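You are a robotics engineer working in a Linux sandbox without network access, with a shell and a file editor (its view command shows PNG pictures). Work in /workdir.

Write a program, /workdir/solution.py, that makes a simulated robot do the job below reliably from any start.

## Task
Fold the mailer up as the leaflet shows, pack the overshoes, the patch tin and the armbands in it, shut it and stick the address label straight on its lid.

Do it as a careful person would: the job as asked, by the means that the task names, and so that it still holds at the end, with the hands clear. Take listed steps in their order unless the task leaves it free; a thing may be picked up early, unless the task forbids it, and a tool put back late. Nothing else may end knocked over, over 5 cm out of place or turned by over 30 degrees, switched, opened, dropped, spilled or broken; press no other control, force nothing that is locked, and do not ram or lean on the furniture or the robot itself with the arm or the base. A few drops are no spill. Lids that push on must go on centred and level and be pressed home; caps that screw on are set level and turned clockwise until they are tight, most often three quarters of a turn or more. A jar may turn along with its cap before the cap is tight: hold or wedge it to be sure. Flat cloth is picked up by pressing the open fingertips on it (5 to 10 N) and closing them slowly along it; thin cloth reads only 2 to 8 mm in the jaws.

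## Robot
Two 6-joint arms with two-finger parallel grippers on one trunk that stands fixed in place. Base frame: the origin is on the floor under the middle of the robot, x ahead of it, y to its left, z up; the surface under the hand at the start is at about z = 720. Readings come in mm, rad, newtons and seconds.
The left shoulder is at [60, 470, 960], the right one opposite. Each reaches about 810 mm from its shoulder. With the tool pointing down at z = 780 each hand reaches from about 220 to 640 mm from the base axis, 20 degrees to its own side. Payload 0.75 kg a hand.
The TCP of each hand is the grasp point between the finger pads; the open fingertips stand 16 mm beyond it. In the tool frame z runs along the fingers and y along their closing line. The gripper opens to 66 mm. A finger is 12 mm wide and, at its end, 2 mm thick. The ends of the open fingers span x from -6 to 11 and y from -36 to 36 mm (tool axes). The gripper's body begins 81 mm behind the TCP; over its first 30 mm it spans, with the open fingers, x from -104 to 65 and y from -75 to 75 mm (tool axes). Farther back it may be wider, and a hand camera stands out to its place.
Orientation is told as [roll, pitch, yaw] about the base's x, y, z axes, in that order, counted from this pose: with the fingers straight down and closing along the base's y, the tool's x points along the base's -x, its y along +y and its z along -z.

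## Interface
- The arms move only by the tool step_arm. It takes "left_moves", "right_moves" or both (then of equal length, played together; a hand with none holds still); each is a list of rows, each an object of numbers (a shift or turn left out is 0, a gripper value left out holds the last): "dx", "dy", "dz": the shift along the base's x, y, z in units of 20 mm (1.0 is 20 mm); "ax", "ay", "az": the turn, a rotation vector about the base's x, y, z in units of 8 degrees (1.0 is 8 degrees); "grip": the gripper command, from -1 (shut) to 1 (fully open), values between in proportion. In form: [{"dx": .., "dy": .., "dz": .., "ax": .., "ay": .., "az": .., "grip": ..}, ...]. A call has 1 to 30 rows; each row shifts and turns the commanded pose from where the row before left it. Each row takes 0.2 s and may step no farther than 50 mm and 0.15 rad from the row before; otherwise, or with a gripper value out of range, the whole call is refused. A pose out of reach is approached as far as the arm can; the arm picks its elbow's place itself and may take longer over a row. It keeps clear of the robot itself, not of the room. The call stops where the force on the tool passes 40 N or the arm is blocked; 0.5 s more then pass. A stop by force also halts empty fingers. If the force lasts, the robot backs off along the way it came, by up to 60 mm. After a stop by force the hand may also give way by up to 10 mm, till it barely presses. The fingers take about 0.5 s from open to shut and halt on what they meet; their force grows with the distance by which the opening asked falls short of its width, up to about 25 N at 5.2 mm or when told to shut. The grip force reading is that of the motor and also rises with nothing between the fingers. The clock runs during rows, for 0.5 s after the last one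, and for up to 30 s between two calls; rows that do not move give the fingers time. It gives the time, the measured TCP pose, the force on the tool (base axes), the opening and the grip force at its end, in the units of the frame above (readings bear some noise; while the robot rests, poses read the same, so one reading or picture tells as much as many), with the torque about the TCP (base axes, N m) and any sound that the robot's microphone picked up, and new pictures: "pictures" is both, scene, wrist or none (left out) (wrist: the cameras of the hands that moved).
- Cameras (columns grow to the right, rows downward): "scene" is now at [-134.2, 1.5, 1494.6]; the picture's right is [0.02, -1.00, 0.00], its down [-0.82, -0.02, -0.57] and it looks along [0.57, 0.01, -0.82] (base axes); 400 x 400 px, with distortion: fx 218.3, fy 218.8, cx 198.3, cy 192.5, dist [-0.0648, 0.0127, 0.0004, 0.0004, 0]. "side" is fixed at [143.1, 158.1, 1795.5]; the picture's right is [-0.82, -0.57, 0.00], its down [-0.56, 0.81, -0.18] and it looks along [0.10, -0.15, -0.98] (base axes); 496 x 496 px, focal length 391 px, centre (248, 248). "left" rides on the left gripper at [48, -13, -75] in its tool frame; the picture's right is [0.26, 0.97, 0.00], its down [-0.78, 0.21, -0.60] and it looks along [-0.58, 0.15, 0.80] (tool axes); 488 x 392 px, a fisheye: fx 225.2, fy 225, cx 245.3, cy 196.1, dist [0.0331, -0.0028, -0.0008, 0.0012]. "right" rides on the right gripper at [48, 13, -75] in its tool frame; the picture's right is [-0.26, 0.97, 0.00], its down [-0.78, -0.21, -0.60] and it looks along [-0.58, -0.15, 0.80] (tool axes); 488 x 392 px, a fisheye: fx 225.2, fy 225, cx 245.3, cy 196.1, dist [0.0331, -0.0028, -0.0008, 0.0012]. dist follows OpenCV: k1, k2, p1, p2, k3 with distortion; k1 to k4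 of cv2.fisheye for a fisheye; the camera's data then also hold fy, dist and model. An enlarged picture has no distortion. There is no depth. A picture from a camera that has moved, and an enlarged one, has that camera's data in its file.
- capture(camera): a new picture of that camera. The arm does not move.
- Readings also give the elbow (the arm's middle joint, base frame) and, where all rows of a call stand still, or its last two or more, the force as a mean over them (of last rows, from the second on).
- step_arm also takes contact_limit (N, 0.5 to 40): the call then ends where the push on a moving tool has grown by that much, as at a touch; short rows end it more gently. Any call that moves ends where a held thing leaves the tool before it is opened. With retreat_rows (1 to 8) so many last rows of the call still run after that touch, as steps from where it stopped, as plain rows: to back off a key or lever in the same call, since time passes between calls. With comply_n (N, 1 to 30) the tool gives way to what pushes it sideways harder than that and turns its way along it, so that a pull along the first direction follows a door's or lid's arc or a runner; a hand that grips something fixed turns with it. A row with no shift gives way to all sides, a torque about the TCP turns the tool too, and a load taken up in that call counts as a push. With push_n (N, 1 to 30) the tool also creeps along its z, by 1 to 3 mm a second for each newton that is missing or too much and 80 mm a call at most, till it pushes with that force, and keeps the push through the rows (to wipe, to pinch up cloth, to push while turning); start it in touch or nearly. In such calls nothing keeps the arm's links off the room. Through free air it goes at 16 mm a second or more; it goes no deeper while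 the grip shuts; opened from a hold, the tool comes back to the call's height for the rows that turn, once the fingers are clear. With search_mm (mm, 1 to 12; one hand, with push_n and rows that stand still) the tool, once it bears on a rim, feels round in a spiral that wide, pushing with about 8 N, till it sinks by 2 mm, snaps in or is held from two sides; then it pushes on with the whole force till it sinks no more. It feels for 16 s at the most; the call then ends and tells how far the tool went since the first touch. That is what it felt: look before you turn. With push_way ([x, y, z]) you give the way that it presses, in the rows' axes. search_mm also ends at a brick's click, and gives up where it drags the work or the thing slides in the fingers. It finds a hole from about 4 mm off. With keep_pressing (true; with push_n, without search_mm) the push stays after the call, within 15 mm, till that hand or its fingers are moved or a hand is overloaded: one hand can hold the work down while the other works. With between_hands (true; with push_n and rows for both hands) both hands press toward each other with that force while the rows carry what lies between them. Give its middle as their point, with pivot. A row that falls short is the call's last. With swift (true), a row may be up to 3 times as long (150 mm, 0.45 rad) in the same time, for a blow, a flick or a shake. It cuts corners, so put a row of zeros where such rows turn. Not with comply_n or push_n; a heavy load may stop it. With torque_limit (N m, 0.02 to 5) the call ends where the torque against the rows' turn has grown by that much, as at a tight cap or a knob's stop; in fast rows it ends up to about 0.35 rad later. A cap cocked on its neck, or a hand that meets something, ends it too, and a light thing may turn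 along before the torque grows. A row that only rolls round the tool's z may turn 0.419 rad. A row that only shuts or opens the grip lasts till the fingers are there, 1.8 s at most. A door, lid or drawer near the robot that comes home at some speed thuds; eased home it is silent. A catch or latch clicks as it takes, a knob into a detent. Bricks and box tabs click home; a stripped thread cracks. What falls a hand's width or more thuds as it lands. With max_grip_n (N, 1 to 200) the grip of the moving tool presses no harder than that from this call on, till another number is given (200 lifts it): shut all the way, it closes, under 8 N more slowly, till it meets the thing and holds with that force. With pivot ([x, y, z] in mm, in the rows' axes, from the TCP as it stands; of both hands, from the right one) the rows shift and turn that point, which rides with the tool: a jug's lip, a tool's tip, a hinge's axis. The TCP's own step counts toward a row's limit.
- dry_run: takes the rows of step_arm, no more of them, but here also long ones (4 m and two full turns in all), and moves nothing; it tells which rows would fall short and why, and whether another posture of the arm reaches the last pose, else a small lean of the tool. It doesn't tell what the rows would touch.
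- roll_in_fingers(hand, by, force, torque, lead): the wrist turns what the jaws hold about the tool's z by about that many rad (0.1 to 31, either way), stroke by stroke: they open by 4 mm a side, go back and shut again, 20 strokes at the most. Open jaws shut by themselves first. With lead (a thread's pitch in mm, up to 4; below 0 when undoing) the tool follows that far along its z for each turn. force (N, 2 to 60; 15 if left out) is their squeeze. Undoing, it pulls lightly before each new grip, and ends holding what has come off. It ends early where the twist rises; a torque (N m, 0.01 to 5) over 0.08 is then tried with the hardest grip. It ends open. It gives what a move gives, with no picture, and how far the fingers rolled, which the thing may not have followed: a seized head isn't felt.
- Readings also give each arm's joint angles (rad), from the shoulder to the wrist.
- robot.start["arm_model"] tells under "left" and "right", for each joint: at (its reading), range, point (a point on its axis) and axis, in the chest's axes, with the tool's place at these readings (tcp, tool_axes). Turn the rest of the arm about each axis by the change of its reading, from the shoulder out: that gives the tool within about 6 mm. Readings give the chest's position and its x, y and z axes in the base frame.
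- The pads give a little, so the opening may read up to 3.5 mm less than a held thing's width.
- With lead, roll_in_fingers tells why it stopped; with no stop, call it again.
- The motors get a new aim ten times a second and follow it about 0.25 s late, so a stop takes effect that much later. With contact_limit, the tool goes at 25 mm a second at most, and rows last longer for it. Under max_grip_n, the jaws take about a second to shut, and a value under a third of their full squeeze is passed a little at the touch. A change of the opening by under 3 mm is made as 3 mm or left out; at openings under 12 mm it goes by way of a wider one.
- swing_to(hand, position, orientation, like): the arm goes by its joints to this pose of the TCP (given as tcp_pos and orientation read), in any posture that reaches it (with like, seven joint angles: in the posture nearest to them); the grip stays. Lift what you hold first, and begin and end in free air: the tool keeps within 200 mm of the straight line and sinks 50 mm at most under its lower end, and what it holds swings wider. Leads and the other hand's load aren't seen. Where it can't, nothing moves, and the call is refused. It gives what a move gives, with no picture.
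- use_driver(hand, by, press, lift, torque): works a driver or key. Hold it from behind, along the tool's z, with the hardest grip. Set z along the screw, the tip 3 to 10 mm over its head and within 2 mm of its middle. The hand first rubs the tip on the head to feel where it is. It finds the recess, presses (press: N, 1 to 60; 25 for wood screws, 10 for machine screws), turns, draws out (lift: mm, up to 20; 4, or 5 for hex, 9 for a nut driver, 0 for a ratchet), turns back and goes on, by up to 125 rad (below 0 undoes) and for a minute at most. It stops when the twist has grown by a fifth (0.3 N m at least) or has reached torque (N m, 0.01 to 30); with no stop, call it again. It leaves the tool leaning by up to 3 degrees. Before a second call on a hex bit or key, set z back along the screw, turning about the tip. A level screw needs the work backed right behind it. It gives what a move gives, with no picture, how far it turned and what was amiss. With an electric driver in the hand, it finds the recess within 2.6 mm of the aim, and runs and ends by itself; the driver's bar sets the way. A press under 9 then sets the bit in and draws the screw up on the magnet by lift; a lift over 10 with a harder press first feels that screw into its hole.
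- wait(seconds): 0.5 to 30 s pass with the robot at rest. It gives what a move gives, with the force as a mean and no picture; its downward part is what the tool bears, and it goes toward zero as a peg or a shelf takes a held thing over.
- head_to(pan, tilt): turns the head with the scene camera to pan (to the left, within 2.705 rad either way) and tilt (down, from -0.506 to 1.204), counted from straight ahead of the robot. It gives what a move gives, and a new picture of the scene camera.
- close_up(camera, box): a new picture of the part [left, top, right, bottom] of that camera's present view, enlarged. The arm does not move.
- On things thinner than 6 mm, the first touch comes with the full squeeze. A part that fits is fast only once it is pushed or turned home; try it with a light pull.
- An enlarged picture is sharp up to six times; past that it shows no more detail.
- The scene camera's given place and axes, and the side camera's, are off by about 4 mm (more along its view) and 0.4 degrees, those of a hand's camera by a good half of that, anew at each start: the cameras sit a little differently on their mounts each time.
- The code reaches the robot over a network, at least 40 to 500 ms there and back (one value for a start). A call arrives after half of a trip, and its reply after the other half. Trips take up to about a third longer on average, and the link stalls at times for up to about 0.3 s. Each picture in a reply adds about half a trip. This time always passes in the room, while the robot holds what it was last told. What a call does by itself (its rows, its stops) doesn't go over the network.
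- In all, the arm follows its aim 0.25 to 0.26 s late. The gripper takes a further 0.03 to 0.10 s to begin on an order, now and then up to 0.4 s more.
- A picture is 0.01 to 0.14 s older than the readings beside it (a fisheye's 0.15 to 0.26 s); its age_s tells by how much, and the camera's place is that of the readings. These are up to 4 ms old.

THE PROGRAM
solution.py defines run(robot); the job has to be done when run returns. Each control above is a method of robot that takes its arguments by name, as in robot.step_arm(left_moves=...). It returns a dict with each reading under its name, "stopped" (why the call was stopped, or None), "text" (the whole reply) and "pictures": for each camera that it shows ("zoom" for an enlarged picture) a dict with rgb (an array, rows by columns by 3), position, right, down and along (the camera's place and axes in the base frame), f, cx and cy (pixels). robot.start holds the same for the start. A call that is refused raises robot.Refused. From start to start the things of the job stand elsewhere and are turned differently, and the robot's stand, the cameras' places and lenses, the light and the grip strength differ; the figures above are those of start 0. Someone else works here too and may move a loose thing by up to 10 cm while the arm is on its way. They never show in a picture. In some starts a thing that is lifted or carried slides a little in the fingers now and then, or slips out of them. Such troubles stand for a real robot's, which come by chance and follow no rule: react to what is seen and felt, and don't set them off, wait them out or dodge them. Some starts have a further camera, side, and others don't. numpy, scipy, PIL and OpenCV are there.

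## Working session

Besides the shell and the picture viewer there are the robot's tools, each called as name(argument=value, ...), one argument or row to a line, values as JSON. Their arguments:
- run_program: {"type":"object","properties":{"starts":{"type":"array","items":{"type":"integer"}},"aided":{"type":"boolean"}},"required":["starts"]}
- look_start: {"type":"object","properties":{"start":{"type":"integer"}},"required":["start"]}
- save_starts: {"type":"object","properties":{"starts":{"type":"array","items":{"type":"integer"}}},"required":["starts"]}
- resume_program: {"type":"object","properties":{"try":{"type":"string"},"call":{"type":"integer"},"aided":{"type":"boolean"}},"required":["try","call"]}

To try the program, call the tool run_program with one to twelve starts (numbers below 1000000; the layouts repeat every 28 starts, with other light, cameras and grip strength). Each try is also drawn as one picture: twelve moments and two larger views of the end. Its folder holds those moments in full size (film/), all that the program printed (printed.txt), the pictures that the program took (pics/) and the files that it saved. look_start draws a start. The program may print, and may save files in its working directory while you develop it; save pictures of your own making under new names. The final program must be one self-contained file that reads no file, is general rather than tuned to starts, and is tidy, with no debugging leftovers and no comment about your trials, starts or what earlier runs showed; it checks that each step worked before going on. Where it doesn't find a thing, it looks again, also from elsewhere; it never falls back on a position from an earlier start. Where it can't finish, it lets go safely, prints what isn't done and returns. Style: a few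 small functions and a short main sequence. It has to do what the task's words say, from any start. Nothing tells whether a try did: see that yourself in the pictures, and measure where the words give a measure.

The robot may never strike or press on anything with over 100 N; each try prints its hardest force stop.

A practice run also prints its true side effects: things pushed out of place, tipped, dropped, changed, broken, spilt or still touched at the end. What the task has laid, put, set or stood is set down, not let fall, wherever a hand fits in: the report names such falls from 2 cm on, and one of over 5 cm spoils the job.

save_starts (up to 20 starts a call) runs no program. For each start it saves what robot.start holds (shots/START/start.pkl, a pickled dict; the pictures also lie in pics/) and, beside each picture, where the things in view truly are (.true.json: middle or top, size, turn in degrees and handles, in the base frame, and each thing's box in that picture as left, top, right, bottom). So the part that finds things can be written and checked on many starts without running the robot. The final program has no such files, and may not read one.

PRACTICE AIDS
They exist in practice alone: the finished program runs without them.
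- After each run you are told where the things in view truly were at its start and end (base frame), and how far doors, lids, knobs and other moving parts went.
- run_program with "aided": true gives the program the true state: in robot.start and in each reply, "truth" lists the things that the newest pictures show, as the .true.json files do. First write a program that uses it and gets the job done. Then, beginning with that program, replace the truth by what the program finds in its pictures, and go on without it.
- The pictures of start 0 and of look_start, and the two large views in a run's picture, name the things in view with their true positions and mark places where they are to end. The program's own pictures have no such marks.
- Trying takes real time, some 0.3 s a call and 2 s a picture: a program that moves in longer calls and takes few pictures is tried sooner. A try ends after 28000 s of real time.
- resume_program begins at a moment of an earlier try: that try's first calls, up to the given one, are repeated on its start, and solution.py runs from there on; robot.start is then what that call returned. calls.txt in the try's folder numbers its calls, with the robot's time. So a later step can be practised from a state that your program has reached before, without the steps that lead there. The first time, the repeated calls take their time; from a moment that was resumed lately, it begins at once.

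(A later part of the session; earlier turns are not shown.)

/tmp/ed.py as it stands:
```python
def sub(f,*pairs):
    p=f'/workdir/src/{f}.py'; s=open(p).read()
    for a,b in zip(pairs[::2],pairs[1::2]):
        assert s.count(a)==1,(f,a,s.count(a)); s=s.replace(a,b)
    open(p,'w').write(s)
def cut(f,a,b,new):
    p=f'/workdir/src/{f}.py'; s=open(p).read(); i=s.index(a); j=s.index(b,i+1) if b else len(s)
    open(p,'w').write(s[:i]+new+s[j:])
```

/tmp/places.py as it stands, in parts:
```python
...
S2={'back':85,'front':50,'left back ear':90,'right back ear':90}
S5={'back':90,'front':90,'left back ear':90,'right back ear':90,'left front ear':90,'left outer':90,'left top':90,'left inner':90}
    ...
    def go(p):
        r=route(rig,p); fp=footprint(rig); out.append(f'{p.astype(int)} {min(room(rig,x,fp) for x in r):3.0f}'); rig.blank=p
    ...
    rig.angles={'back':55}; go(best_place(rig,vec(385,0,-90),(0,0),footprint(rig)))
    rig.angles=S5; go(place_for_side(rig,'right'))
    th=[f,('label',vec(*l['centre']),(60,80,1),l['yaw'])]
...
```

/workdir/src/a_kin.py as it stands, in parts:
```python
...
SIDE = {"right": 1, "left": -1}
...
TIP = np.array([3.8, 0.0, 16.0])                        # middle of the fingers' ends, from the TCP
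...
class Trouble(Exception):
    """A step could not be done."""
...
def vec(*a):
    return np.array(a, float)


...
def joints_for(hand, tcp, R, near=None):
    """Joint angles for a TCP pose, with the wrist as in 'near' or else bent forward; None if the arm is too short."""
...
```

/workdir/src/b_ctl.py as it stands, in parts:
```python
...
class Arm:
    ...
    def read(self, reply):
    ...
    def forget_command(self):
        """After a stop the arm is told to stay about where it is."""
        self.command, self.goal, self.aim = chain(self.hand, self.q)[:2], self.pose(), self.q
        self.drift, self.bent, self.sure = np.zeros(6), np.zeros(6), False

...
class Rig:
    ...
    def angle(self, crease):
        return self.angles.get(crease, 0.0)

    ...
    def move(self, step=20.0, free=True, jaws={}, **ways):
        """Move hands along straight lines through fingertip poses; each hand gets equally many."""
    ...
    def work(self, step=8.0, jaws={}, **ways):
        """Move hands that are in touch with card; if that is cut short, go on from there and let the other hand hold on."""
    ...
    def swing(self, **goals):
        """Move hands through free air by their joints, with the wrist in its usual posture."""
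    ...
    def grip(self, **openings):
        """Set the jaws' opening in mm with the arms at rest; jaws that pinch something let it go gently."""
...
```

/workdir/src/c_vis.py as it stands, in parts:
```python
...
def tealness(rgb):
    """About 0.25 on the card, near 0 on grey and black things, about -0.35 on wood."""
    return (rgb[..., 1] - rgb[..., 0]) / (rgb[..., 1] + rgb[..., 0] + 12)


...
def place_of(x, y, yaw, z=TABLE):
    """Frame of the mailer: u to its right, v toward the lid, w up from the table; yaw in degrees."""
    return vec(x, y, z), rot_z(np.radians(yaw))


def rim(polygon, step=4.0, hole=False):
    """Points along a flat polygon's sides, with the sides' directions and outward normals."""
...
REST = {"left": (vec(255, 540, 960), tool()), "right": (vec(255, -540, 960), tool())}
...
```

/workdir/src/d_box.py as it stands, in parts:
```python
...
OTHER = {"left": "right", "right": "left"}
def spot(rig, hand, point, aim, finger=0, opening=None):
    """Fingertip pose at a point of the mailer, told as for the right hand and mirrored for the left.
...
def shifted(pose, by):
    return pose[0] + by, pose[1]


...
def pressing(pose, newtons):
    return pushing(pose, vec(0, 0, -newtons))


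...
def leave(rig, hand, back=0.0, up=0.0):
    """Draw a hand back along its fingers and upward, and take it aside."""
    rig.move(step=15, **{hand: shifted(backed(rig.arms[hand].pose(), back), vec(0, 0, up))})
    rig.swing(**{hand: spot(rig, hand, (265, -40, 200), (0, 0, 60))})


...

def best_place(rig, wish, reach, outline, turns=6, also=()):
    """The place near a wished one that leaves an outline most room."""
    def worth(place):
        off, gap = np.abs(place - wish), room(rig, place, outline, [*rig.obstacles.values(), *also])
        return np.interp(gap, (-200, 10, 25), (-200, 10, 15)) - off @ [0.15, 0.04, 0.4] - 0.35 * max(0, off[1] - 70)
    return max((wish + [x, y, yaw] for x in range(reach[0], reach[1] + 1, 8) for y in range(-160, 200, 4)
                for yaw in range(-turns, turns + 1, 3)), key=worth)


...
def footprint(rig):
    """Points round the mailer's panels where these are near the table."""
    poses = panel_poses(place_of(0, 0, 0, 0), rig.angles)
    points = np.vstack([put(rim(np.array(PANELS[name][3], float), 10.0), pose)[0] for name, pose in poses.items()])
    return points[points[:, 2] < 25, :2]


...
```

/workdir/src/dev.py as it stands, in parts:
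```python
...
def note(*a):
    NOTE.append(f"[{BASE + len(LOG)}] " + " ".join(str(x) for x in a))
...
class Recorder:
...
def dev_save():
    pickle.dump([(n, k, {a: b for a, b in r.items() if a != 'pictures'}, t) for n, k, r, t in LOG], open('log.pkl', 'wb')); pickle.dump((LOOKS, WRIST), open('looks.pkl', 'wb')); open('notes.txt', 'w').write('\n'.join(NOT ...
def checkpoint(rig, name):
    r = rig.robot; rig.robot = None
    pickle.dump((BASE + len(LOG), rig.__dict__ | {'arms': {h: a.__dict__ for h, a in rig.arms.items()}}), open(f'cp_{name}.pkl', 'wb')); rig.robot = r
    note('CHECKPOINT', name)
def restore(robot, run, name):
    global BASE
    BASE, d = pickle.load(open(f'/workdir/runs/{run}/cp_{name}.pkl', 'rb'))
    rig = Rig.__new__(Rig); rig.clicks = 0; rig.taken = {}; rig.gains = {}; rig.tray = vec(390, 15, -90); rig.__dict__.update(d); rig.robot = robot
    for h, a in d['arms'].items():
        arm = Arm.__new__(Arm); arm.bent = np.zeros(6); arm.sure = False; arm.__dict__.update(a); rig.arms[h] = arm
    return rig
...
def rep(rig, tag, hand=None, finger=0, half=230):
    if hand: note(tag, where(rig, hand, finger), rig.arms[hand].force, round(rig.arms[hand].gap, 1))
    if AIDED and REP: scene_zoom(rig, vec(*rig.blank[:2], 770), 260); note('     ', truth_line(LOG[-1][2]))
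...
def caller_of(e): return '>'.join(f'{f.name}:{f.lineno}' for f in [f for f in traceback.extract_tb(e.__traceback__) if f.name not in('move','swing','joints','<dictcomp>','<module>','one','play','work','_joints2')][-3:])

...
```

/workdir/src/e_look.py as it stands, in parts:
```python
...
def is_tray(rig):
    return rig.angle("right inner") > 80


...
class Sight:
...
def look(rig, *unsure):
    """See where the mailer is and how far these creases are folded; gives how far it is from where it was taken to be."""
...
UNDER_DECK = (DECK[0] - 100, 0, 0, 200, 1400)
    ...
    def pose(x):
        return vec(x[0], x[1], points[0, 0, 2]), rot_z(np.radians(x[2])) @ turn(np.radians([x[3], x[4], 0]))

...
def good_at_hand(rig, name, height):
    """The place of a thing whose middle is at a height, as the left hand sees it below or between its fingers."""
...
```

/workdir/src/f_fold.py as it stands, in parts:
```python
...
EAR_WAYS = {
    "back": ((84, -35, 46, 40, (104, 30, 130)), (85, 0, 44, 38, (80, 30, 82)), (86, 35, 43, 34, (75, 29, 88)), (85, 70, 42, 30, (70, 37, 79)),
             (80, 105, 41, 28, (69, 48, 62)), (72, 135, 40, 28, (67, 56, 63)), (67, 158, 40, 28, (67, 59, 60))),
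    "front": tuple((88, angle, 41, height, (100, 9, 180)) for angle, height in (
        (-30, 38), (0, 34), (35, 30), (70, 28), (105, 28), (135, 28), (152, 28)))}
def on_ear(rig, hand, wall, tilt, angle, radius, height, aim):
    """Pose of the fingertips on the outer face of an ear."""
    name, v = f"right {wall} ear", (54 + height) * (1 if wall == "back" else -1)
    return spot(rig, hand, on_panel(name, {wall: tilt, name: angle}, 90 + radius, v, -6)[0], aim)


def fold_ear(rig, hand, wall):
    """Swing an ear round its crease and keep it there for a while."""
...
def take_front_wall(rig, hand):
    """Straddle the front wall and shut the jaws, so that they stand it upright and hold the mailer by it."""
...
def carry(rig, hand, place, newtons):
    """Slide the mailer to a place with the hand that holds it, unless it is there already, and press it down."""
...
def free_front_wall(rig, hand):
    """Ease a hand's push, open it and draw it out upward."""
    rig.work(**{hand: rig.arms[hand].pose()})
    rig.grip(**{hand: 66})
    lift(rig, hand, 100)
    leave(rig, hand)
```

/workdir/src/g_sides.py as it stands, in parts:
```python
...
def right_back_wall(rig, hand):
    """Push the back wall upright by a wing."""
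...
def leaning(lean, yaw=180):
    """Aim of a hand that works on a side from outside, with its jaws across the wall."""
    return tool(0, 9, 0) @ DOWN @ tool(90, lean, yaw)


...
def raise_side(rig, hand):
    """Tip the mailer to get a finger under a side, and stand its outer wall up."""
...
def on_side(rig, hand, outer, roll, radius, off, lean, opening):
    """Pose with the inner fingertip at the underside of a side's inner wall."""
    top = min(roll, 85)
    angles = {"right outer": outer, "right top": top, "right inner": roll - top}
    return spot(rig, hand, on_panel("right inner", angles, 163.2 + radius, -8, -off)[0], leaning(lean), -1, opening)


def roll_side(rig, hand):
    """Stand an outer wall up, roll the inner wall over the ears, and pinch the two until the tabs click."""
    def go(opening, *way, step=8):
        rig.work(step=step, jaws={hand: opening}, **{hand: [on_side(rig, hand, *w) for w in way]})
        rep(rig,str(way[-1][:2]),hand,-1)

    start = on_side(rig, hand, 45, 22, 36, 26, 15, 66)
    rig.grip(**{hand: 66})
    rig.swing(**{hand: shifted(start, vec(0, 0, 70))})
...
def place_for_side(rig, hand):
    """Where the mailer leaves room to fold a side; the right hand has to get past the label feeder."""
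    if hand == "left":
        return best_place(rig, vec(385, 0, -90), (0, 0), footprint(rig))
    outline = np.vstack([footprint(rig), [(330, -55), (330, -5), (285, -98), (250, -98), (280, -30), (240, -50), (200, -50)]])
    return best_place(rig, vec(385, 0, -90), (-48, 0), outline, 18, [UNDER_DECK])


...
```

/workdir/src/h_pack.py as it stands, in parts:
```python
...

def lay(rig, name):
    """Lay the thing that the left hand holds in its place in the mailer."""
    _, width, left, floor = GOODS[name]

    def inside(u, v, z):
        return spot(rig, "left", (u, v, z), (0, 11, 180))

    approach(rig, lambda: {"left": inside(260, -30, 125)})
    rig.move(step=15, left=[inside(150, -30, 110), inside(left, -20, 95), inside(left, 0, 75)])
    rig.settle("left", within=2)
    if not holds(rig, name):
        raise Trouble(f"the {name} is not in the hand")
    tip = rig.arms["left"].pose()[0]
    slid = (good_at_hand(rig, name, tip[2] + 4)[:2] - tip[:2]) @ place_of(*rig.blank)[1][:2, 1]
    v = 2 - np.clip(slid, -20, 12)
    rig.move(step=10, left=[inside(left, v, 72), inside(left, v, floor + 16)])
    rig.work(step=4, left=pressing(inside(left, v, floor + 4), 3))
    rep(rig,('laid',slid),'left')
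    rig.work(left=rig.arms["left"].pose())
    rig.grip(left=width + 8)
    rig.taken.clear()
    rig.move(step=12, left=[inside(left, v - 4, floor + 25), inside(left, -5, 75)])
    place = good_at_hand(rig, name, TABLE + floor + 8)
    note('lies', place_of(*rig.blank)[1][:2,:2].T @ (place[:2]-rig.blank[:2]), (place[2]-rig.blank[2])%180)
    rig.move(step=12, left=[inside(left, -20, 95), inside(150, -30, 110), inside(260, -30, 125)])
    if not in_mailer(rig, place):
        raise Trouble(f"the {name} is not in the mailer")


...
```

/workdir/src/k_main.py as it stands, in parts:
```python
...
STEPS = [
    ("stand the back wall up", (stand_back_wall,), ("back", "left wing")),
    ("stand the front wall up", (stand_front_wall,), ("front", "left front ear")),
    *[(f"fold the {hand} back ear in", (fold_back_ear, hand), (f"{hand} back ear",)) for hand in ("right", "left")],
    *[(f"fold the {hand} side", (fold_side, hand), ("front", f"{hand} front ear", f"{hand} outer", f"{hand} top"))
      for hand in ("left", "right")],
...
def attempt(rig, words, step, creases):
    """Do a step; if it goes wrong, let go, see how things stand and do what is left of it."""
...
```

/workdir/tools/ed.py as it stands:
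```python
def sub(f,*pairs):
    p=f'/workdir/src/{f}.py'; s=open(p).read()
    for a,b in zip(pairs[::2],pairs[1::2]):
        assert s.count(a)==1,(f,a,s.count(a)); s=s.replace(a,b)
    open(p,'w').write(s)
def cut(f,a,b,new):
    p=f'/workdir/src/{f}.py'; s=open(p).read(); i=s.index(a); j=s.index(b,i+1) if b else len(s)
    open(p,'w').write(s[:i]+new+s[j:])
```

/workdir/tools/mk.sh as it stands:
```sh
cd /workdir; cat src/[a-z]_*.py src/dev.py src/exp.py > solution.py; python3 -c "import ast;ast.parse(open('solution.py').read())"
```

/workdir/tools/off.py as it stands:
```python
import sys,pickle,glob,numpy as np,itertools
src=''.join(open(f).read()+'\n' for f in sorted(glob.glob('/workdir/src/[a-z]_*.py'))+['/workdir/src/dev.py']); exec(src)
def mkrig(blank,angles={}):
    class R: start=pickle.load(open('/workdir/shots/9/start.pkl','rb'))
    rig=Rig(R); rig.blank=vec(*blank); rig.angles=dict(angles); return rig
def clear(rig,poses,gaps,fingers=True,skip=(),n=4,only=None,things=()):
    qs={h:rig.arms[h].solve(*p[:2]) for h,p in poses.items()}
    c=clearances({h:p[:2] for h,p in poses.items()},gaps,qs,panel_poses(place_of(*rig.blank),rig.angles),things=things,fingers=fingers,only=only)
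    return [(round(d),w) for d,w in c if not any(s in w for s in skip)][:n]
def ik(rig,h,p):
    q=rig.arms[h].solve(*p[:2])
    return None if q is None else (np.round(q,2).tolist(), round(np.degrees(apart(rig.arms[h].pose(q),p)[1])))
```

```bash
cd /workdir; python3 - <<'E'
exec(open('/workdir/tools/ed.py').read())
cut('g_sides','def roll_side(rig, hand):','@@@' and '',r'''def roll_over(rig, hand):
    """Push a side's inner wall over with the inner finger; the outer wall rises with it."""
    start = on_side(rig, hand, 45, 22, 36, 26, 15, 66)
    rig.swing(**{hand: shifted(start, vec(0, 0, 70))})
    rig.move(**{hand: start})
    for way in (((60, 45, 36, 3, 15), (75, 60, 38, 3, 15)), ((90, 75, 40, 2, 12),), ((92, 100, 41, 2, 10),), ((92, 120, 42, 2, 6),)):
        rig.work(**{hand: [on_side(rig, hand, *point, 66) for point in way]})
        rep(rig,str(way[-1][:2]),hand,-1)


def roll_again(rig, hand):
    """A side that has been rolled before is slack, so the outer finger has to stand the outer wall up."""
    def outer_tip(u, z, lean, opening=66):
        return spot(rig, hand, (u, -8, z), leaning(lean), 1, opening)

    rig.swing(**{hand: outer_tip(175, 120, 40)})
    rig.move(**{hand: [outer_tip(165, 60, 45), outer_tip(152, 38, 45)]})
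    rig.work(step=5, **{hand: [outer_tip(125, 43, 35), outer_tip(104, 47, 25)]})
    rep(rig,'again',hand,1)
    rig.work(step=5, jaws={hand: 54}, **{hand: outer_tip(97, 42, 12, 54)})
    rep(rig,'again',hand,1)


def roll_side(rig, hand):
    """Roll a side's inner wall over the ears, and pinch it to the outer wall until the tabs click."""
    def at(u, z, opening, lean=0, force=0):
        return pressing(spot(rig, hand, (u, -8, z), leaning(lean), -1, opening), force)

    rig.grip(**{hand: 66})
    (roll_again if rig.angle(f"{hand} top") + rig.angle(f"{hand} inner") > 42 else roll_over)(rig, hand)
    rig.angles.update({f"{hand} {name}": 48 for name in ("outer", "top", "inner")})
    rig.work(step=4, jaws={hand: 46}, **{hand: on_side(rig, hand, 92, 138, 43, 2, 3, 46)})
    for u, z, opening in ((58, 16, 38), (68, 14, 26), (77, 14, 17), (85, 14, 9)):
        rig.work(step=3, jaws={hand: opening}, **{hand: at(u, z, opening, 0, 2 * (opening < 20))})
        rep(rig,opening,hand,-1)
    for lean in (7, 9, 11):
        if rig.clicks >= 2:
            break
        rig.grip(**{hand: 16})
        rig.work(step=3, **{hand: at(81.5, 16, 16, lean)})
        rig.grip(**{hand: 0})
        rig.work(step=3, **{hand: at(85, 16, 9, -7, 5)})
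        rep(rig,'rolled',hand,-1)
    rig.work(step=5, jaws={hand: 30}, **{hand: at(74.5, 18, 30)})
    rig.move(step=10, **{hand: at(74.5, 110, 30)})
    leave(rig, hand)
    note('clicks', rig.clicks)
    if not rig.clicks:
        raise Trouble(f"the {hand} side has not clicked in")
    rig.clicks = 0
    rig.angles.update({f"{hand} {name}": 90 for name in ("outer", "top", "inner", "front ear", "back ear")}, back=90)
    look(rig)


def places_for_side(rig, hand):
    """Where the mailer leaves room to get a hand under a side, and where to fold the side; the label feeder is on the right."""
    def with_card(*more):
        return np.vstack([footprint(rig), *[rim(vec(*corners) * [SIDE[hand], 1], 15.0)[0, :, :2] for corners in more]])

    side = (95, -55), (225, -55), (240, -10), (225, 55), (95, 55)
    wish = vec(385, 0, -90)
    if hand == "right":
        low_hand = (180, -50), (240, -100), (285, -100), (335, -55), (335, 0), (180, 0)
        wish = best_place(rig, wish, (-16, 0), with_card(side, low_hand), 12, 140, [UNDER_DECK])
    place = best_place(rig, wish, (0, 0), with_card(side))
    return wish if hand == "right" else place, place


def fold_side(rig, hand):
    """Fold a front ear in and roll the side over both ears, while the other hand holds the front wall upright."""
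    holder = OTHER[hand]
    take_front_wall(rig, holder)
    roomy, place = places_for_side(rig, hand)
    if rig.angle(f"{hand} front ear") < 60:
        carry(rig, holder, place, 10)
        fold_ear(rig, hand, "front")
    if rig.angle(f"{hand} outer") < 30:
        carry(rig, holder, roomy, 10)
        raise_side(rig, hand)
    if rig.angle(f"{hand} inner") < 80:
        carry(rig, holder, place, 10)
        if hand == "left":
            right_back_wall(rig, hand)
        roll_side(rig, hand)
    if is_tray(rig):
        carry(rig, holder, rig.tray, 1)
    free_front_wall(rig, holder)
''')
sub('d_box','def best_place(rig, wish, reach, outline, turns=6, also=()):','def best_place(rig, wish, reach, outline, turns=6, far=70, also=()):',
 '''        return np.interp(gap, (-200, 10, 25), (-200, 10, 15)) - off @ [0.15, 0.04, 0.4] - 0.35 * max(0, off[1] - 70)''',
 '''        return np.interp(gap, (-200, 10, 25), (-200, 10, 15)) - off @ [0.15, 0.04, 0.4] - 0.35 * max(0, abs(place[1]) - far)''')
E
grep -n "best_place" src/*.py | cut -c1-200; python3 - <<'E'
s=open('/tmp/places.py').read()
s=s.replace("rig.angles=S5; go(place_for_side(rig,'right'))","rig.angles=S2; go(places_for_side(rig,'left')[1]); rig.angles=S5; a,b_=places_for_side(rig,'right'); go(b_); p=on_side(rig,'right',45, 22, 36, 26, 15, 66); c=[(x,'      roll '+w[6:]) for x,w in clear(rig,{'right':p},{'right':66},things=[f,('label',vec(*l['centre']),(60,80,1),l['yaw'])],fingers=False,n=6) if 'label' in w]; go(a)").replace("    c=[]\n","")
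open('/tmp/places.py','w').write(s)
E
python3 /tmp/places.py
```

```text
src/d_box.py:127:def best_place(rig, wish, reach, outline, turns=6, far=70, also=()):
src/e_look.py:254:    rig.tray = best_place(rig, vec(390, 10, -90), (0, 0), vec((190, -70), (190, -30), (190, 10), (-120, 0)), 0)
src/f_fold.py:6:    goal = best_place(rig, vec(302, 0, -90), (0, 16), np.vstack([footprint(rig), fingers]))
src/f_fold.py:68:    place = best_place(rig, vec(385, 0, -90), (0, 0), footprint(rig))
src/g_sides.py:129:        wish = best_place(rig, wish, (-16, 0), with_card(side, low_hand), 12, 140, [UNDER_DECK])
src/g_sides.py:130:    place = best_place(rig, wish, (0, 0), with_card(side))
0 [385 -32 -90]  15 | [385 -48 -90]  27 | [385  64 -90]  41 | [385  64 -90]  59 {} 1.5
1 [385  72 -90]  15 | [385  72 -90]  21 | [385  80 -90]  22 | [385  80 -90]  29 {} 1.5
2 [385   0 -90]  55 | [385   0 -90]  55 | [385  24 -90] 117 | [385  24 -90] 118 {} 1.5
3 [385 -80 -90]  11 | [385 -84 -84]  11 | [385  16 -90]  44 | [385  16 -90]  44 {} 1.5
4 [385  28 -90]  24 | [385  28 -90]  28 | [385  68 -90]  33 | [385 140 -90]  76 {} 1.5
5 [385  92 -90]  11 | [385  92 -90]  11 | [ 385   72 -105]  11 | [385 112 -99]  17 {} 1.5
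6 [385  72 -90]  16 | [385  72 -90]  16 | [ 369   80 -102]  17 | [ 369  136 -102]  35 {'roll finger-label feeder': 11} 1.5
7 [385  80 -90]  10 | [385  80 -90]  10 | [ 377  100 -102]  16 | [ 377  112 -102]  30 {} 1.5
8 [385   0 -90]  27 | [385   0 -90]  27 | [385  68 -90]  35 | [385 112 -90] 100 {} 1.5
9 [385  28 -90]   6 | [385  24 -93]   3 | [385  68 -93]  16 | [385 140 -93]  26 {'roll finger-label feeder': 15} 1.5
10 [385 -40 -90]  22 | [385 -44 -90]  21 | [385  60 -90]  33 | [385  60 -90]  41 {} 1.5
11 [385  16 -90]  25 | [385  12 -93]  25 | [385   8 -99]  26 | [385   8 -99]  31 {} 1.5
12 [385  60 -90]  12 | [385  56 -87]  11 | [ 369   72 -102]  17 | [ 369  140 -102]  39 {'roll finger-label feeder': 12} 1.7
13 [385  16 -90]  14 | [385  12 -90]  11 | [385  68 -90]  17 | [385 112 -90]  47 {} 1.6
14 [385   0 -90]  50 | [385   0 -90]  50 | [385  68 -90]  58 | [385  88 -90]  90 {} 1.6
15 [385   0 -90]  37 | [385   0 -90]  37 | [385  16 -90] 124 | [385  16 -90] 131 {} 1.7
16 [385 -24 -90]  24 | [385 -32 -90]  29 | [385  64 -90]  50 | [385  64 -90]  70 {} 1.6
17 [385  64 -90]  25 | [385  64 -90]  25 | [ 385   68 -102]  26 | [ 385  104 -102]  43 {} 1.6
18 [385  64 -90]  26 | [385  64 -90]  28 | [385  68 -90]  29 | [385  68 -90]  32 {} 1.6
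19 [385  44 -90]  23 | [385  44 -90]  28 | [385  68 -90]  31 | [385 140 -90]  60 {'roll finger-label feeder': 15, 'rail-label feeder': 15} 1.7
20 [385 -72 -90]  19 | [385 -72 -90]  19 | [385   0 -90]  77 | [385   0 -90]  77 {} 1.5
21 [385 -24 -90]  27 | [385 -32 -90]  27 | [385   0 -90]  95 | [385   0 -90] 100 {} 1.6
22 [385  60 -90]  21 | [385  60 -87]  23 | [385  68 -93]  26 | [385  68 -93]  33 {} 1.6
23 [385  56 -90]  26 | [385  56 -90]  27 | [385  68 -96]  29 | [385 140 -96]  50 {'roll finger-label feeder': 18} 1.6
24 [385  16 -90]  18 | [385  16 -90]  27 | [385  68 -90]  34 | [385 124 -90]  86 {} 1.6
25 [385  68 -96]  23 | [385  68 -96]  23 | [385  68 -99]  24 | [385 140 -93]  35 {} 1.6
26 [385   0 -90]  71 | [385   0 -90]  71 | [385  68 -90]  80 | [385  68 -90] 139 {} 1.6
27 [385  72 -96]  14 | [385  72 -96]  14 | [ 385   72 -105]  16 | [ 385   80 -102]  30 {} 1.6
```

```bash
cd /workdir; cat > /tmp/reach.py <<'E'
exec(open('/workdir/tools/off.py').read())
def worst(rig,h,ps):
    r=[ik(rig,h,p) for p in ps]
    return [None if x is None else x[1] for x in r]
for pl in ((377,100,-102),(385,80,-90),(385,72,-90),(385,68,-90),(369,80,-102)):
    rig=mkrig(pl); h='right'
    print(pl,'ear',worst(rig,h,[on_ear(rig,h,'front',*w) for w in EAR_WAYS['front']]),
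     'roll',worst(rig,h,[on_side(rig,h,*w) for w in ((60, 45, 36, 3, 15,66),(90, 75, 40, 2, 12,66),(92, 100, 41, 2, 10,66),(92, 120, 42, 2, 6,66),(92, 138, 43, 2, 3, 46))]+[spot(rig,h,(u,-8,z),leaning(l),-1,o) for u,z,o,l in ((58,16,38,0),(85,14,9,0),(85,16,9,-7),(74.5,110,30,0))]))
for pl in ((385,140,-90),(369,140,-102)):
    rig=mkrig(pl); h='right'
    print(pl,worst(rig,h,[spot(rig,h,(u,-5,z),leaning(l,y),-1,60) for u,z,l,y in ((240,130,38,0),(172, 28, 28, 0), (160, 42, 26, -5), (146, 60, 26, -12), (123, 76, 26, -20), (98, 84, 24, -25), (82, 85, 22, -30), (73, 83, 22, -30))]+[spot(rig,h,(265,-40,200),(0,0,60))]))
for pl in ((385,-84,-84),(385,-72,-90),(385,92,-90)):
    rig=mkrig(pl); h='left'
    print(pl,'ear',worst(rig,h,[on_ear(rig,h,'front',*w) for w in EAR_WAYS['front']]),
     'roll',worst(rig,h,[on_side(rig,h,*w) for w in ((60, 45, 36, 3, 15,66),(90, 75, 40, 2, 12,66),(92, 100, 41, 2, 10,66),(92, 120, 42, 2, 6,66),(92, 138, 43, 2, 3, 46))]+[spot(rig,h,(u,-8,z),leaning(l),-1,o) for u,z,o,l in ((58,16,38,0),(85,14,9,0),(85,16,9,-7),(74.5,110,30,0))]),
     'holder',worst(rig,'right',[spot(rig,'right',(36,v,z),(90,14,-90),1,66) for v,z in ((-40,110),(-44,4))]))
E
python3 /tmp/reach.py
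```

```text
(377, 100, -102) ear [0, 0, 0, 0, 0, 0, 0] roll [0, 0, 0, 0, 0, 0, 0, 0, 0]
(385, 80, -90) ear [0, 0, 0, 0, 0, 0, 0] roll [0, 0, 0, 0, 0, 0, 0, 0, 0]
(385, 72, -90) ear [0, 0, 0, 0, 0, 0, 0] roll [0, 0, 0, 0, 0, 0, 0, 0, 0]
(385, 68, -90) ear [0, 0, 0, 0, 0, 0, 0] roll [0, 0, 0, 0, 0, 0, 0, 0, 0]
(369, 80, -102) ear [0, 0, 0, 0, 0, 0, 0] roll [0, 0, 0, 0, 0, 0, 0, 0, 0]
(385, 140, -90) [0, 0, 0, 0, 0, 0, 0, 0, 0]
(369, 140, -102) [0, 0, 0, 0, 0, 0, 0, 0, 0]
(385, -84, -84) ear [0, 0, 0, 0, 0, 0, 0] roll [0, 0, 0, 0, 0, 0, 0, 0, 0] holder [0, 0]
(385, -72, -90) ear [0, 0, 0, 0, 0, 0, 0] roll [0, 0, 0, 0, 0, 0, 0, 0, 0] holder [0, 0]
(385, 92, -90) ear [0, 0, 0, 0, 0, 0, 0] roll [0, 0, 0, 0, 0, 0, 0, 0, 0] holder [0, 0]
```

```bash
cd /workdir; python3 - <<'E'
exec(open('/workdir/tools/ed.py').read())
sub('h_pack','''def lay(rig, name):''','''def slid_by(rig, name):
    """How far toward the lid a held thing sticks out of the fingers; one that is felt but not seen counts as centred."""
    tip = rig.arms["left"].pose()[0]
    try:
        return (good_at_hand(rig, name, tip[2] + 4)[:2] - tip[:2]) @ place_of(*rig.blank)[1][:2, 1]
    except Trouble:
        return 0.0


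def lay(rig, name):''','''    tip = rig.arms["left"].pose()[0]
    slid = (good_at_hand(rig, name, tip[2] + 4)[:2] - tip[:2]) @ place_of(*rig.blank)[1][:2, 1]
    v = 2 - np.clip(slid, -20, 12)''','''    v = 2 - np.clip(slid_by(rig, name), -20, 12)''',"('laid',slid)","('laid',v)")
E
grep -n "def colour_gains" -B2 -A22 src/c_vis.py; grep -n "def calibrate" -A45 src/c_vis.py; cat runs/100_start129/calls.txt | sed -n '255,272p' | cut -c1-150
```

```text
53-
54-
55:def colour_gains(pics):
56-    """Factors for red, green and blue that take a camera's colour cast out, from its pictures of the card."""
57-    rgb = np.vstack([smooth(pic).reshape(-1, 3) for pic in pics])
58-    card = np.median(rgb[tealness(rgb) > 0.15], axis=0)
59-    return vec(0.55, 1, 0.91) * card[1] / card
60-
61-
62-def seek_edges(pic, points, along, outward, reach, score):
63-    """Search across model edges for the best step in the picture: its place, the direction searched, and success."""
64-    at = project(pic, points)
65-    t = project(pic, points + along) - at
66-    n = unit(np.c_[t[:, 1], -t[:, 0]])
67-    n *= np.where(((project(pic, points + outward) - at) * n).sum(1) < 0, -1, 1)[:, None]
68-    s = np.arange(-reach - 3, reach + 3.1, 0.5)
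69-    strip = sample(smooth(pic), at[:, None] + s[:, None] * n[:, None])
70-    s = s[6:-6]
71-    step = np.nan_to_num(score(strip[:, :-12], strip[:, 4:-8], strip[:, 8:-4], strip[:, 12:]))
72-    step *= 1 - 0.4 * np.abs(s) / reach
73-    best = step.max(1)
74-    weight = np.maximum(step - 0.6 * best[:, None], 0) * (np.abs(s - s[step.argmax(1), None]) < 2)
75-    return at + ((weight @ s) / (weight.sum(1) + 1e-9))[:, None] * n, n, best > 1
76-
77-
292:def calibrate(rig, pan):
293-    """The blank's place, with the arms' and cameras' errors taken from pictures of it; None if they do not agree."""
294-    def blank_now():
295-        return fit_blank(scene_zoom(rig, at + R @ vec(0, 80, 0), 290), rough)
296-
297-    for arm in rig.arms.values():
298-        arm.set_errors(np.zeros(18))
299-    rig.swing(**REST)
300-    rig.scene = rig.call("head_to", pan=pan, tilt=1.0)["pictures"]["scene"]
301-    rig.scene_error, rig.gains = np.zeros(6), {}
302-    rough, match = search_blank(scene_zoom(rig, vec(380, 0, TABLE), 480))
303-    note("search", rough, match)
304-    if match < 0.3:
305-        return None
306-    at, R = place_of(*rough)
307-    rig.gains["scene"] = colour_gains([scene_zoom(rig, at + R @ vec(0, 80, 0), 200)])
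308-    blank = blank_now()
309-    tiles = [scene_zoom(rig, at + R @ vec(u, v, 0), 150) for u, v in ((-120, 10), (120, 10), (0, 190))]
310-    shots = []
311-    for hand, s in SIDE.items():
312-        for (x, y, z), (toward, lean, yaw) in SURVEY:
313-            goal = vec(320 + x, 0.5 * blank[1] - s * y, TABLE + z), tool(s * toward, lean, s * yaw)
314-            if rig.arms[hand].solve(*goal) is not None:
315-                rig.swing(**{hand: goal})
316-                pic = hand_picture(rig, hand)
317-                shots.append((hand, rig.arms[hand].q, rig.arms[hand].gap, pic))
318-        rig.swing(**{hand: REST[hand]})
319-        rig.gains[hand] = colour_gains([shot[3] for shot in shots if shot[0] == hand])
320-    moved = np.abs(blank_now() - blank).max(); note('moved in survey', moved)
321-    if moved > 1.5:
322-        return None
323-    blank = solve_errors(rig, blank, tiles, shots)
324-    for arm in rig.arms.values():
325-        arm.goal = arm.pose()
326-    return blank
327-
328-
255 519.1 s step_arm
256 520.4 s step_arm
257 521.2 s step_arm
258 522.8 s step_arm
259 525.8 s step_arm
260 526.6 s swing_to
261 533.2 s step_arm
262 534.6 s step_arm
263 535.4 s step_arm
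264 537.8 s step_arm
265 541.0 s step_arm
266 541.9 s swing_to
267 546.9 s step_arm
268 547.0 s close_up
269 548.7 s step_arm
270 553.9 s step_arm
271 554.0 s close_up
272 556.1 s step_arm
```

```bash
cd /workdir; python3 - <<'E'
exec(open('/workdir/tools/ed.py').read())
sub('c_vis','''    card = np.median(rgb[tealness(rgb) > 0.15], axis=0)
    return vec(0.55, 1, 0.91) * card[1] / card''','''    own = rgb[tealness(rgb) > 0.15]
    card = np.median(own, axis=0) if len(own) > 100 else CARD
    return CARD * card[1] / card''','''def colour_gains(pics):''','''CARD = vec(0.55, 1, 0.91)       # the card's red, green and blue in white light


def colour_gains(pics):''')
E
cat > src/exp.py <<'E'
def run(robot):
    rig = restore(Recorder(robot), '100_start129', 's4')
    try:
        for a in rig.arms.values():
            a.read(robot.start); a.forget_command(); a.opening = a.gap
        rig.blank = vec(405, 67, -90); rig.angles.update({'left front ear': 93, 'left outer': 55, 'left top': 47, 'back': 83})
        rig.swing(**REST); look(rig, 'left outer', 'left top')
        for k in (4, 5):
            attempt(rig, *STEPS[k]); checkpoint(rig, f's{k + 1}')
        print('DONE')
    except Exception as e: print(caller_of(e), repr(e)[:150]); note(traceback.format_exc())
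    finally: dev_save()
E
sh tools/mk.sh
```

```text
(no output)
```

resume_program(
  try="100_start129",
  call=267,
  aided=true,
)

```text
start 129: the program ran to its end; ended at 964 s after 230 calls; force stops 0; side effects: mailer is still touched; mailer front is still touched; mailer left inner is still touched; picture: runs/101_start129/film.png
truly, at the start (base frame, mm): mailer middle [283.0, 107.0, 721.0], turned -68.0 degrees; overshoes middle [519.0, 462.0, 737.0], turned -37.0 degrees; mailer inside top [287.0, 108.0, 723.0], turned -68.0 degrees; patch tin middle [431.0, 510.0, 737.0], turned -121.0 degrees; armbands middle [369.0, 560.0, 737.0], turned -116.0 degrees; address label middle [376.0, -264.0, 795.0], turned -73.0 degrees; mailer right outer wall middle [330.0, -9.0, 721.0], turned to -0.0 degrees (shut 90.0, open 0.0); mailer right front ear middle [248.0, -30.0, 721.0], turned to -0.0 degrees (shut 90.0, open 0.0); mailer right wall top middle [343.0, -42.0, 721.0], turned to 0.0 degrees (shut 90.0, open 0.0); mailer front wall middle [204.0, 75.0, 721.0], turned to 0.0 degrees (shut 90.0, open 0.0); small order board middle [446.0, 507.0, 724.0], turned -121.0 degrees; mailer right back ear middle [404.0, 33.0, 721.0], turned to 0.0 degrees (shut 90.0, open 0.0); mailer right inner wall middle [356.0, -73.0, 721.0], turned to 0.0 degrees (shut 90.0, open 0.0); mailer back wall middle [363.0, 139.0, 721.0], turned to -0.0 degrees (shut 90.0, open 0.0); mailer left inner wall middle [211.0, 287.0, 721.0], turned to 0.0 degrees (shut 90.0, open 0.0); mailer left lid wing middle [402.0, 268.0, 721.0], turned to 0.0 degrees (shut 90.0, open 0.0)
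truly, at the end (base frame, mm): mailer middle [379.0, 76.0, 721.0], turned -92.0 degrees; overshoes middle [519.0, 462.0, 737.0], turned -37.0 degrees; mailer inside top [383.0, 76.0, 723.0], turned -92.0 degrees; patch tin middle [431.0, 510.0, 737.0], turned -121.0 degrees; armbands middle [369.0, 560.0, 737.0], turned -116.0 degrees; address label middle [376.0, -264.0, 795.0], turned -73.0 degrees; mailer left outer wall middle [382.0, 170.0, 753.0], turned to 88.8 degrees (shut 90.0, open 0.0); mailer left front ear middle [349.0, 167.0, 754.0], turned to 89.3 degrees (shut 90.0, open 0.0); mailer left inner wall middle [382.0, 156.0, 757.0], turned to 92.9 degrees (shut 90.0, open 0.0); mailer left wall top middle [382.0, 167.0, 786.0], turned to 72.6 degrees (shut 90.0, open 0.0); mailer left back ear middle [415.0, 165.0, 754.0], turned to 89.3 degrees (shut 90.0, open 0.0); mailer front wall middle [322.0, 78.0, 753.0], turned to 84.2 degrees (shut 90.0, open 0.0); mailer right front ear middle [318.0, -36.0, 751.0], turned to -0.7 degrees (shut 90.0, open 0.0); mailer right outer wall middle [375.0, -49.0, 722.0], turned to 0.0 degrees (shut 90.0, open 0.0); mailer right back ear middle [409.0, -16.0, 754.0], turned to 86.4 degrees (shut 90.0, open 0.0); mailer back wall middle [436.0, 74.0, 753.0], turned to 84.8 degrees (shut 90.0, open 0.0)
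truly, parts that move: mailer right outer wall turns from 90 (shut) to 0 (open) degrees: -0 at the start, -0 to 2.1 on the way, 0 at the end; mailer right front ear turns from 90 (shut) to 0 (open) degrees: -0 at the start, -1.3 to 0.4 on the way, -0.7 at the end; mailer right wall top turns from 90 (shut) to 0 (open) degrees: 0 at the start, 0 to 0.6 on the way, 0.1 at the end; mailer front wall turns from 90 (shut) to 0 (open) degrees: 0 at the start, 0 to 86.3 on the way, 84.2 at the end; mailer right back ear turns from 90 (shut) to 0 (open) degrees: 0 at the start, -4.9 to 149.6 on the way, 86.4 at the end; mailer right inner wall turns from 90 (shut) to 0 (open) degrees: 0 at the start, -0.1 to 0 on the way, -0.1 at the end; mailer back wall turns from 90 (shut) to 0 (open) degrees: -0 at the start, -0 to 144.1 on the way, 84.8 at the end; mailer left inner wall turns from 90 (shut) to 0 (open) degrees: 0 at the start, 0 to 109.5 on the way, 92.9 at the end
Trying to fold the left side: the left hand cannot reach [383. 158. 830.].
Trying to fold the left side: the left hand cannot reach [375. 157. 737.].
Trying to fold the left side: the left side has not clicked in.
Trying to fold the left side: the left hand cannot reach [376. 162. 830.].
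run:2286>attempt:2058 Trouble('it did not work in four tries')
```

```bash
cd /workdir; grep -vE "^\[[0-9]+\]        " runs/101_start129/notes.txt | cut -c1-200 | head -120
```

```text
[208] SEE look [404.  67. -90.] moved [-1.  0.  0.] err [0. 0. 0.] doubt 82 left outer:53/ left top:99/48.5 back:83/ front:50/
[211] SEE approach [404.  67. -90.] moved [-0. -0.  0.] err [-0. -0.  0.] doubt 54 back:83/81.9 front:50/49.5
[216] taken [ 34.2 -54.7   3.8] [ 3.   8.2 11.4] 3.8
[217]       frwa=83 Rfrea=-1 Rbaea=87 bawa=79 Lfrea=86 Lbaea=88 Linwa=62 mailer@[406.0, 71.0, 721.0],-90.0,0
[219] SEE carry [391.  69. -91.] moved [ 6.  1. -1.] err [1. 0. 1.] doubt 60 back:81/80.0 front:83/83.0
[222] upright [109.1  51.4 115.6] [16.6 -5.9 -6.8] 0.0
[223]       Lliwi=3 frwa=84 Rfrea=-1 Linwa=62 Lwato=49 Rbaea=87 Lbaea=88 li=4 Louwa=50 mailer@[392.0, 69.0, 722.0],-90.0,1
[227] SEE right_back_wall [390.  68. -91.] moved [-1. -0.  0.] err [ 0.  0. -0.] doubt 68 back:87/85.3 front:83/82.9
[232] again [105.8  -8.3  44.9] [-7.5  9.4  5.3] 65.9
[233]       Linwa=62 Lwato=49 Lfrea=86 Louwa=75 frwa=83 Lbaea=88 Rfrea=-1 Lliwi=3 Rbaea=87 mailer@[391.0, 68.0, 721.0],-91.0,0
[233]   CLEAR work:295<roll_again:1554 {'L leant': -7}
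[233]   CLEAR work:295<roll_again:1554 {'L leant': -9}
[233]   CLEAR work:295<roll_again:1554 {'L leant': -11}
[233]   CLEAR work:295<roll_again:1554 {'L leant': -14}
[234] again [98.8 -8.2 34.4] [3.7 1.3 5.3] 53.9
[235]       Linwa=64 Lwato=52 Lfrea=88 Louwa=83 frwa=83 Lbaea=88 Rfrea=-1 Rbaea=87 Lliwi=3 mailer@[391.0, 68.0, 721.0],-91.0,0
[235]   CLEAR work:295<roll_side:1566 {'L leant': -15}
[235]   CLEAR work:295<roll_side:1566 {'L leant': -16}
[235]   CLEAR work:295<roll_side:1566 {'L leant': -18}
[235]   CLEAR work:295<roll_side:1566 {'L leant': -19}
[235]   CLEAR work:295<roll_side:1566 {'L leant': -21}
[236]   CLEAR work:295<roll_side:1568 {'L leant': -21}
[236]   CLEAR work:295<roll_side:1568 {'L leant': -21}
[236]   CLEAR work:295<roll_side:1568 {'L leant': -22}
[236]   CLEAR work:295<roll_side:1568 {'L leant': -22}
[236]   CLEAR work:295<roll_side:1568 {'L leant': -22}
[236]   CLEAR work:295<roll_side:1568 {'L leant': -22}
[237] 38 [ 60.  -10.7  22.1] [-6.8  5.9  7.1] 37.5
[238]       Louwa=88 Lfrea=89 Linwa=85 Lwato=68 frwa=83 Lbaea=89 Rfrea=-1 Rbaea=87 bawa=85 mailer@[391.0, 68.0, 721.0],-91.0,0
[238]   CLEAR work:295<roll_side:1568 {'L leant': -22}
[238]   CLEAR work:295<roll_side:1568 {'L leant': -22}
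[239] 26 [70.  -8.7 17.7] [ 6.8 -7.  -0.1] 25.5
[240]       Louwa=89 Lfrea=89 Linwa=92 Lwato=74 Lbaea=89 frwa=83 Rfrea=-1 Rbaea=87 bawa=85 mailer@[391.0, 68.0, 722.0],-91.0,0
[240]   CLEAR work:295<roll_side:1568 {'L leant': -22}
[240]   CLEAR work:295<roll_side:1568 {'L leant': -22}
[241] 17 [73.  -9.5 17.3] [  8.8 -11.9   4.1] 23.1
[242]       Louwa=89 Lfrea=89 Linwa=92 Lwato=74 frwa=83 Lbaea=89 Rfrea=-1 Rbaea=87 bawa=85 mailer@[388.0, 69.0, 721.0],-92.0,0
[242]   CLEAR work:295<roll_side:1568 {'L leant': -22}
[242]   CLEAR work:295<roll_side:1568 {'L leant': -21}
[243] 9 [73.5 -9.9 17.2] [  9.4 -15.3   0. ] 23.0
[244]       Louwa=89 Lfrea=89 Linwa=92 Lwato=75 frwa=83 Lbaea=89 Rfrea=-1 Rbaea=87 bawa=85 mailer@[387.0, 69.0, 722.0],-93.0,0
[245]   CLEAR work:295<roll_side:1574 {'L leant': -20}
[245]   CLEAR work:295<roll_side:1574 {'L leant': -19}
[245]   CLEAR work:295<roll_side:1574 {'L leant': -17}
[245]   CLEAR work:295<roll_side:1574 {'L leant': -16}
[245]   CLEAR work:295<roll_side:1574 {'L leant': -15}
[247]   CLEAR work:295<roll_side:1576 {'L leant': -16}
[247]   CLEAR work:295<roll_side:1576 {'L leant': -18}
[247]   CLEAR work:295<roll_side:1576 {'L leant': -19}
[247]   CLEAR work:295<roll_side:1576 {'L leant': -21}
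[247]   CLEAR work:295<roll_side:1576 {'L leant': -22}
[247]   CLEAR work:295<roll_side:1576 {'L leant': -24}
[247]   CLEAR work:295<roll_side:1576 {'L leant': -25}
[247]   CLEAR work:295<roll_side:1576 {'L leant': -27}
[247]   CLEAR work:295<roll_side:1576 {'L leant': -28}
[248] rolled [ 76.2 -12.1  17.3] [  8.9 -14.    2. ] 22.3
[249]       Louwa=89 Lfrea=89 Linwa=94 Lwato=74 frwa=84 Lbaea=89 Rfrea=-1 Rbaea=87 bawa=85 mailer@[384.0, 72.0, 722.0],-93.0,0
[250]   CLEAR work:295<roll_side:1574 {'L leant': -27}
[250]   CLEAR work:295<roll_side:1574 {'L leant': -25}
[250]   CLEAR work:295<roll_side:1574 {'L leant': -24}
[250]   CLEAR work:295<roll_side:1574 {'L leant': -22}
[250]   CLEAR work:295<roll_side:1574 {'L leant': -21}
[250]   CLEAR work:295<roll_side:1574 {'L leant': -19}
[250]   CLEAR work:295<roll_side:1574 {'L leant': -18}
[250]   CLEAR work:295<roll_side:1574 {'L leant': -16}
[250]   CLEAR work:295<roll_side:1574 {'L leant': -14}
[250]   CLEAR work:295<roll_side:1574 {'L leant': -13}
[252]   CLEAR work:295<roll_side:1576 {'L leant': -14}
[252]   CLEAR work:295<roll_side:1576 {'L leant': -16}
[252]   CLEAR work:295<roll_side:1576 {'L leant': -18}
[252]   CLEAR work:295<roll_side:1576 {'L leant': -19}
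[252]   CLEAR work:295<roll_side:1576 {'L leant': -21}
[252]   CLEAR work:295<roll_side:1576 {'L leant': -22}
[252]   CLEAR work:295<roll_side:1576 {'L leant': -24}
[252]   CLEAR work:295<roll_side:1576 {'L leant': -25}
[252]   CLEAR work:295<roll_side:1576 {'L leant': -27}
[252]   CLEAR work:295<roll_side:1576 {'L leant': -28}
[253] rolled [ 76.6 -12.5  17.6] [  8.5 -11.1   5.1] 22.3
[254]       Louwa=89 Lfrea=89 Linwa=94 Lwato=74 frwa=85 Lbaea=89 Rfrea=-1 Rbaea=87 bawa=85 mailer@[384.0, 72.0, 722.0],-93.0,1
[255]   CLEAR work:295<roll_side:1574 {'L leant': -27}
[255]   CLEAR work:295<roll_side:1574 {'L leant': -25}
[255]   CLEAR work:295<roll_side:1574 {'L leant': -24}
[255]   CLEAR work:295<roll_side:1574 {'L leant': -22}
[255]   CLEAR work:295<roll_side:1574 {'L leant': -20}
[255]   CLEAR work:295<roll_side:1574 {'L leant': -19}
[255]   CLEAR work:295<roll_side:1574 {'L leant': -17}
[255]   CLEAR work:295<roll_side:1574 {'L leant': -16}
[255]   CLEAR work:295<roll_side:1574 {'L leant': -14}
[255]   CLEAR work:295<roll_side:1574 {'L leant': -13}
[255]   CLEAR work:295<roll_side:1574 {'L leant': -11}
[257]   CLEAR work:295<roll_side:1576 {'L leant': -13}
[257]   CLEAR work:295<roll_side:1576 {'L leant': -14}
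[257]   CLEAR work:295<roll_side:1576 {'L leant': -16}
[257]   CLEAR work:295<roll_side:1576 {'L leant': -17}
[257]   CLEAR work:295<roll_side:1576 {'L leant': -19}
[257]   CLEAR work:295<roll_side:1576 {'L leant': -20}
[257]   CLEAR work:295<roll_side:1576 {'L leant': -22}
[257]   CLEAR work:295<roll_side:1576 {'L leant': -24}
[257]   CLEAR work:295<roll_side:1576 {'L leant': -25}
[257]   CLEAR work:295<roll_side:1576 {'L leant': -27}
[257]   CLEAR work:295<roll_side:1576 {'L leant': -28}
[258] rolled [ 77.  -12.1  17.8] [ 11.1 -13.2   3.2] 22.1
[259]       Louwa=89 Lfrea=89 Linwa=94 Lwato=74 Lbaea=89 frwa=85 Rfrea=-1 Rbaea=87 bawa=85 mailer@[384.0, 72.0, 723.0],-93.0,1
[259]   CLEAR work:295<roll_side:1578 {'L leant': -26}
[259]   CLEAR work:295<roll_side:1578 {'L leant': -24}
[259]   CLEAR work:295<roll_side:1578 {'L leant': -22}
[260]   CLEAR roll_side:1579<fold_side:1618 {'L leant': -22}
[260]   CLEAR roll_side:1579<fold_side:1618 {'L leant': -23}
[260]   CLEAR roll_side:1579<fold_side:1618 {'L leant': -24}
[260]   CLEAR roll_side:1579<fold_side:1618 {'L leant': -24}
[260]   CLEAR roll_side:1579<fold_side:1618 {'L leant': -25}
[260]   CLEAR roll_side:1579<fold_side:1618 {'L leant': -26}
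[260]   CLEAR roll_side:1579<fold_side:1618 {'L leant': -27}
[260]   CLEAR roll_side:1579<fold_side:1618 {'L leant': -27}
[260]   CLEAR roll_side:1579<fold_side:1618 {'L leant': -28}
[260] AGAIN attempt:2055>fold_side:1618>roll_side:1579 the left hand cannot reach [383. 158. 830.]
[260]   CLEAR work:295<withdraw:2039 {'L leant': -17}
[260]   CLEAR work:295<withdraw:2039 {'L leant': -13}
[260]   CLEAR work:295<withdraw:2039 {'L leant': -9}
[262]   CLEAR work:295<withdraw:2042 {'L leant': -6}
```

```bash
cd /workdir; cat > /tmp/reach.py <<'E'
exec(open('/workdir/tools/off.py').read())
for h,pl in (('left',(391,68,-90)),('left',(385,92,-90)),('left',(385,0,-90)),('left',(385,-84,-84)),('right',(385,0,-90)),('right',(385,68,-90)),('right',(377,100,-102)),('right',(385,8,-99))):
    rig=mkrig(pl); print(h,pl)
    for u,z,l in ((175,120,40),(152,38,45),(152,38,30),(125,43,35),(104,47,25),(104,47,15),(97,42,12),(97,16,0)):
        p,R=spot(rig,h,(u,-8,z),leaning(l),1,66); print('   ',u,z,l,joints_for(h,p-R@TIP,R)[3:].round(2).tolist(),end='')
    print()
E
python3 /tmp/reach.py
```

```text
left (391, 68, -90)
    175 120 40 [1.14, 0.66, 2.54]    152 38 45 [1.63, 0.66, 1.99]    152 38 30 [1.19, 0.4, 2.55]    125 43 35 [1.36, 0.44, 2.41]    104 47 25 [0.71, 0.37, -3.12]    104 47 15 [0.18, 0.47, -2.55]    97 42 12 [0.07, 0.51, -2.42]    97 16 0 [-0.19, 0.69, -2.13]
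left (385, 92, -90)
    175 120 40 [1.14, 0.69, 2.48]    152 38 45 [1.61, 0.69, 1.94]    152 38 30 [1.24, 0.41, 2.44]    125 43 35 [1.4, 0.46, 2.32]    104 47 25 [0.8, 0.36, 3.04]    104 47 15 [0.22, 0.43, -2.62]    97 42 12 [0.1, 0.47, -2.47]    97 16 0 [-0.2, 0.63, -2.14]
left (385, 0, -90)
    175 120 40 [1.16, 0.55, 2.7]    152 38 45 [1.73, 0.57, 2.08]    152 38 30 [1.06, 0.34, 2.84]    125 43 35 [1.27, 0.37, 2.66]    104 47 25 [0.5, 0.39, -2.77]    104 47 15 [0.09, 0.56, -2.34]    97 42 12 [0.01, 0.62, -2.25]    97 16 0 [-0.17, 0.84, -2.06]
left (385, -84, -84)
    175 120 40 [1.06, 0.34, 3.07]    152 38 45 [1.97, 0.37, 2.15]    152 38 30 [0.61, 0.27, -2.73]    125 43 35 [0.89, 0.25, -2.99]    104 47 25 [0.16, 0.47, -2.22]    104 47 15 [-0.04, 0.72, -2.02]    97 42 12 [-0.07, 0.82, -1.98]    97 16 0 [-0.16, 1.12, -1.9]
right (385, 0, -90)
    175 120 40 [1.16, 0.55, 2.7]    152 38 45 [1.73, 0.57, 2.08]    152 38 30 [1.06, 0.34, 2.84]    125 43 35 [1.27, 0.37, 2.66]    104 47 25 [0.5, 0.39, -2.77]    104 47 15 [0.09, 0.56, -2.34]    97 42 12 [0.01, 0.62, -2.25]    97 16 0 [-0.17, 0.84, -2.06]
right (385, 68, -90)
    175 120 40 [1.07, 0.48, 2.91]    152 38 45 [1.71, 0.47, 2.25]    152 38 30 [0.78, 0.34, -3.05]    125 43 35 [1.01, 0.35, 3.04]    104 47 25 [0.31, 0.48, -2.5]    104 47 15 [0.03, 0.69, -2.21]    97 42 12 [-0.02, 0.77, -2.15]    97 16 0 [-0.16, 1.04, -2.03]
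right (377, 100, -102)
    175 120 40 [0.91, 0.2, -2.89]    152 38 45 [2.38, 0.27, 1.91]    152 38 30 [0.24, 0.21, -2.19]    125 43 35 [0.51, 0.16, -2.46]    104 47 25 [-0.01, 0.48, -1.91]    104 47 15 [-0.1, 0.76, -1.81]    97 42 12 [-0.12, 0.86, -1.8]    97 16 0 [-0.16, 1.21, -1.77]
right (385, 8, -99)
    175 120 40 [1.3, 0.35, 2.77]    152 38 45 [2.15, 0.47, 1.88]    152 38 30 [1.1, 0.2, 3.01]    125 43 35 [1.46, 0.22, 2.68]    104 47 25 [0.27, 0.32, -2.35]    104 47 15 [-0.03, 0.55, -2.04]    97 42 12 [-0.08, 0.63, -1.98]    97 16 0 [-0.19, 0.89, -1.87]
```

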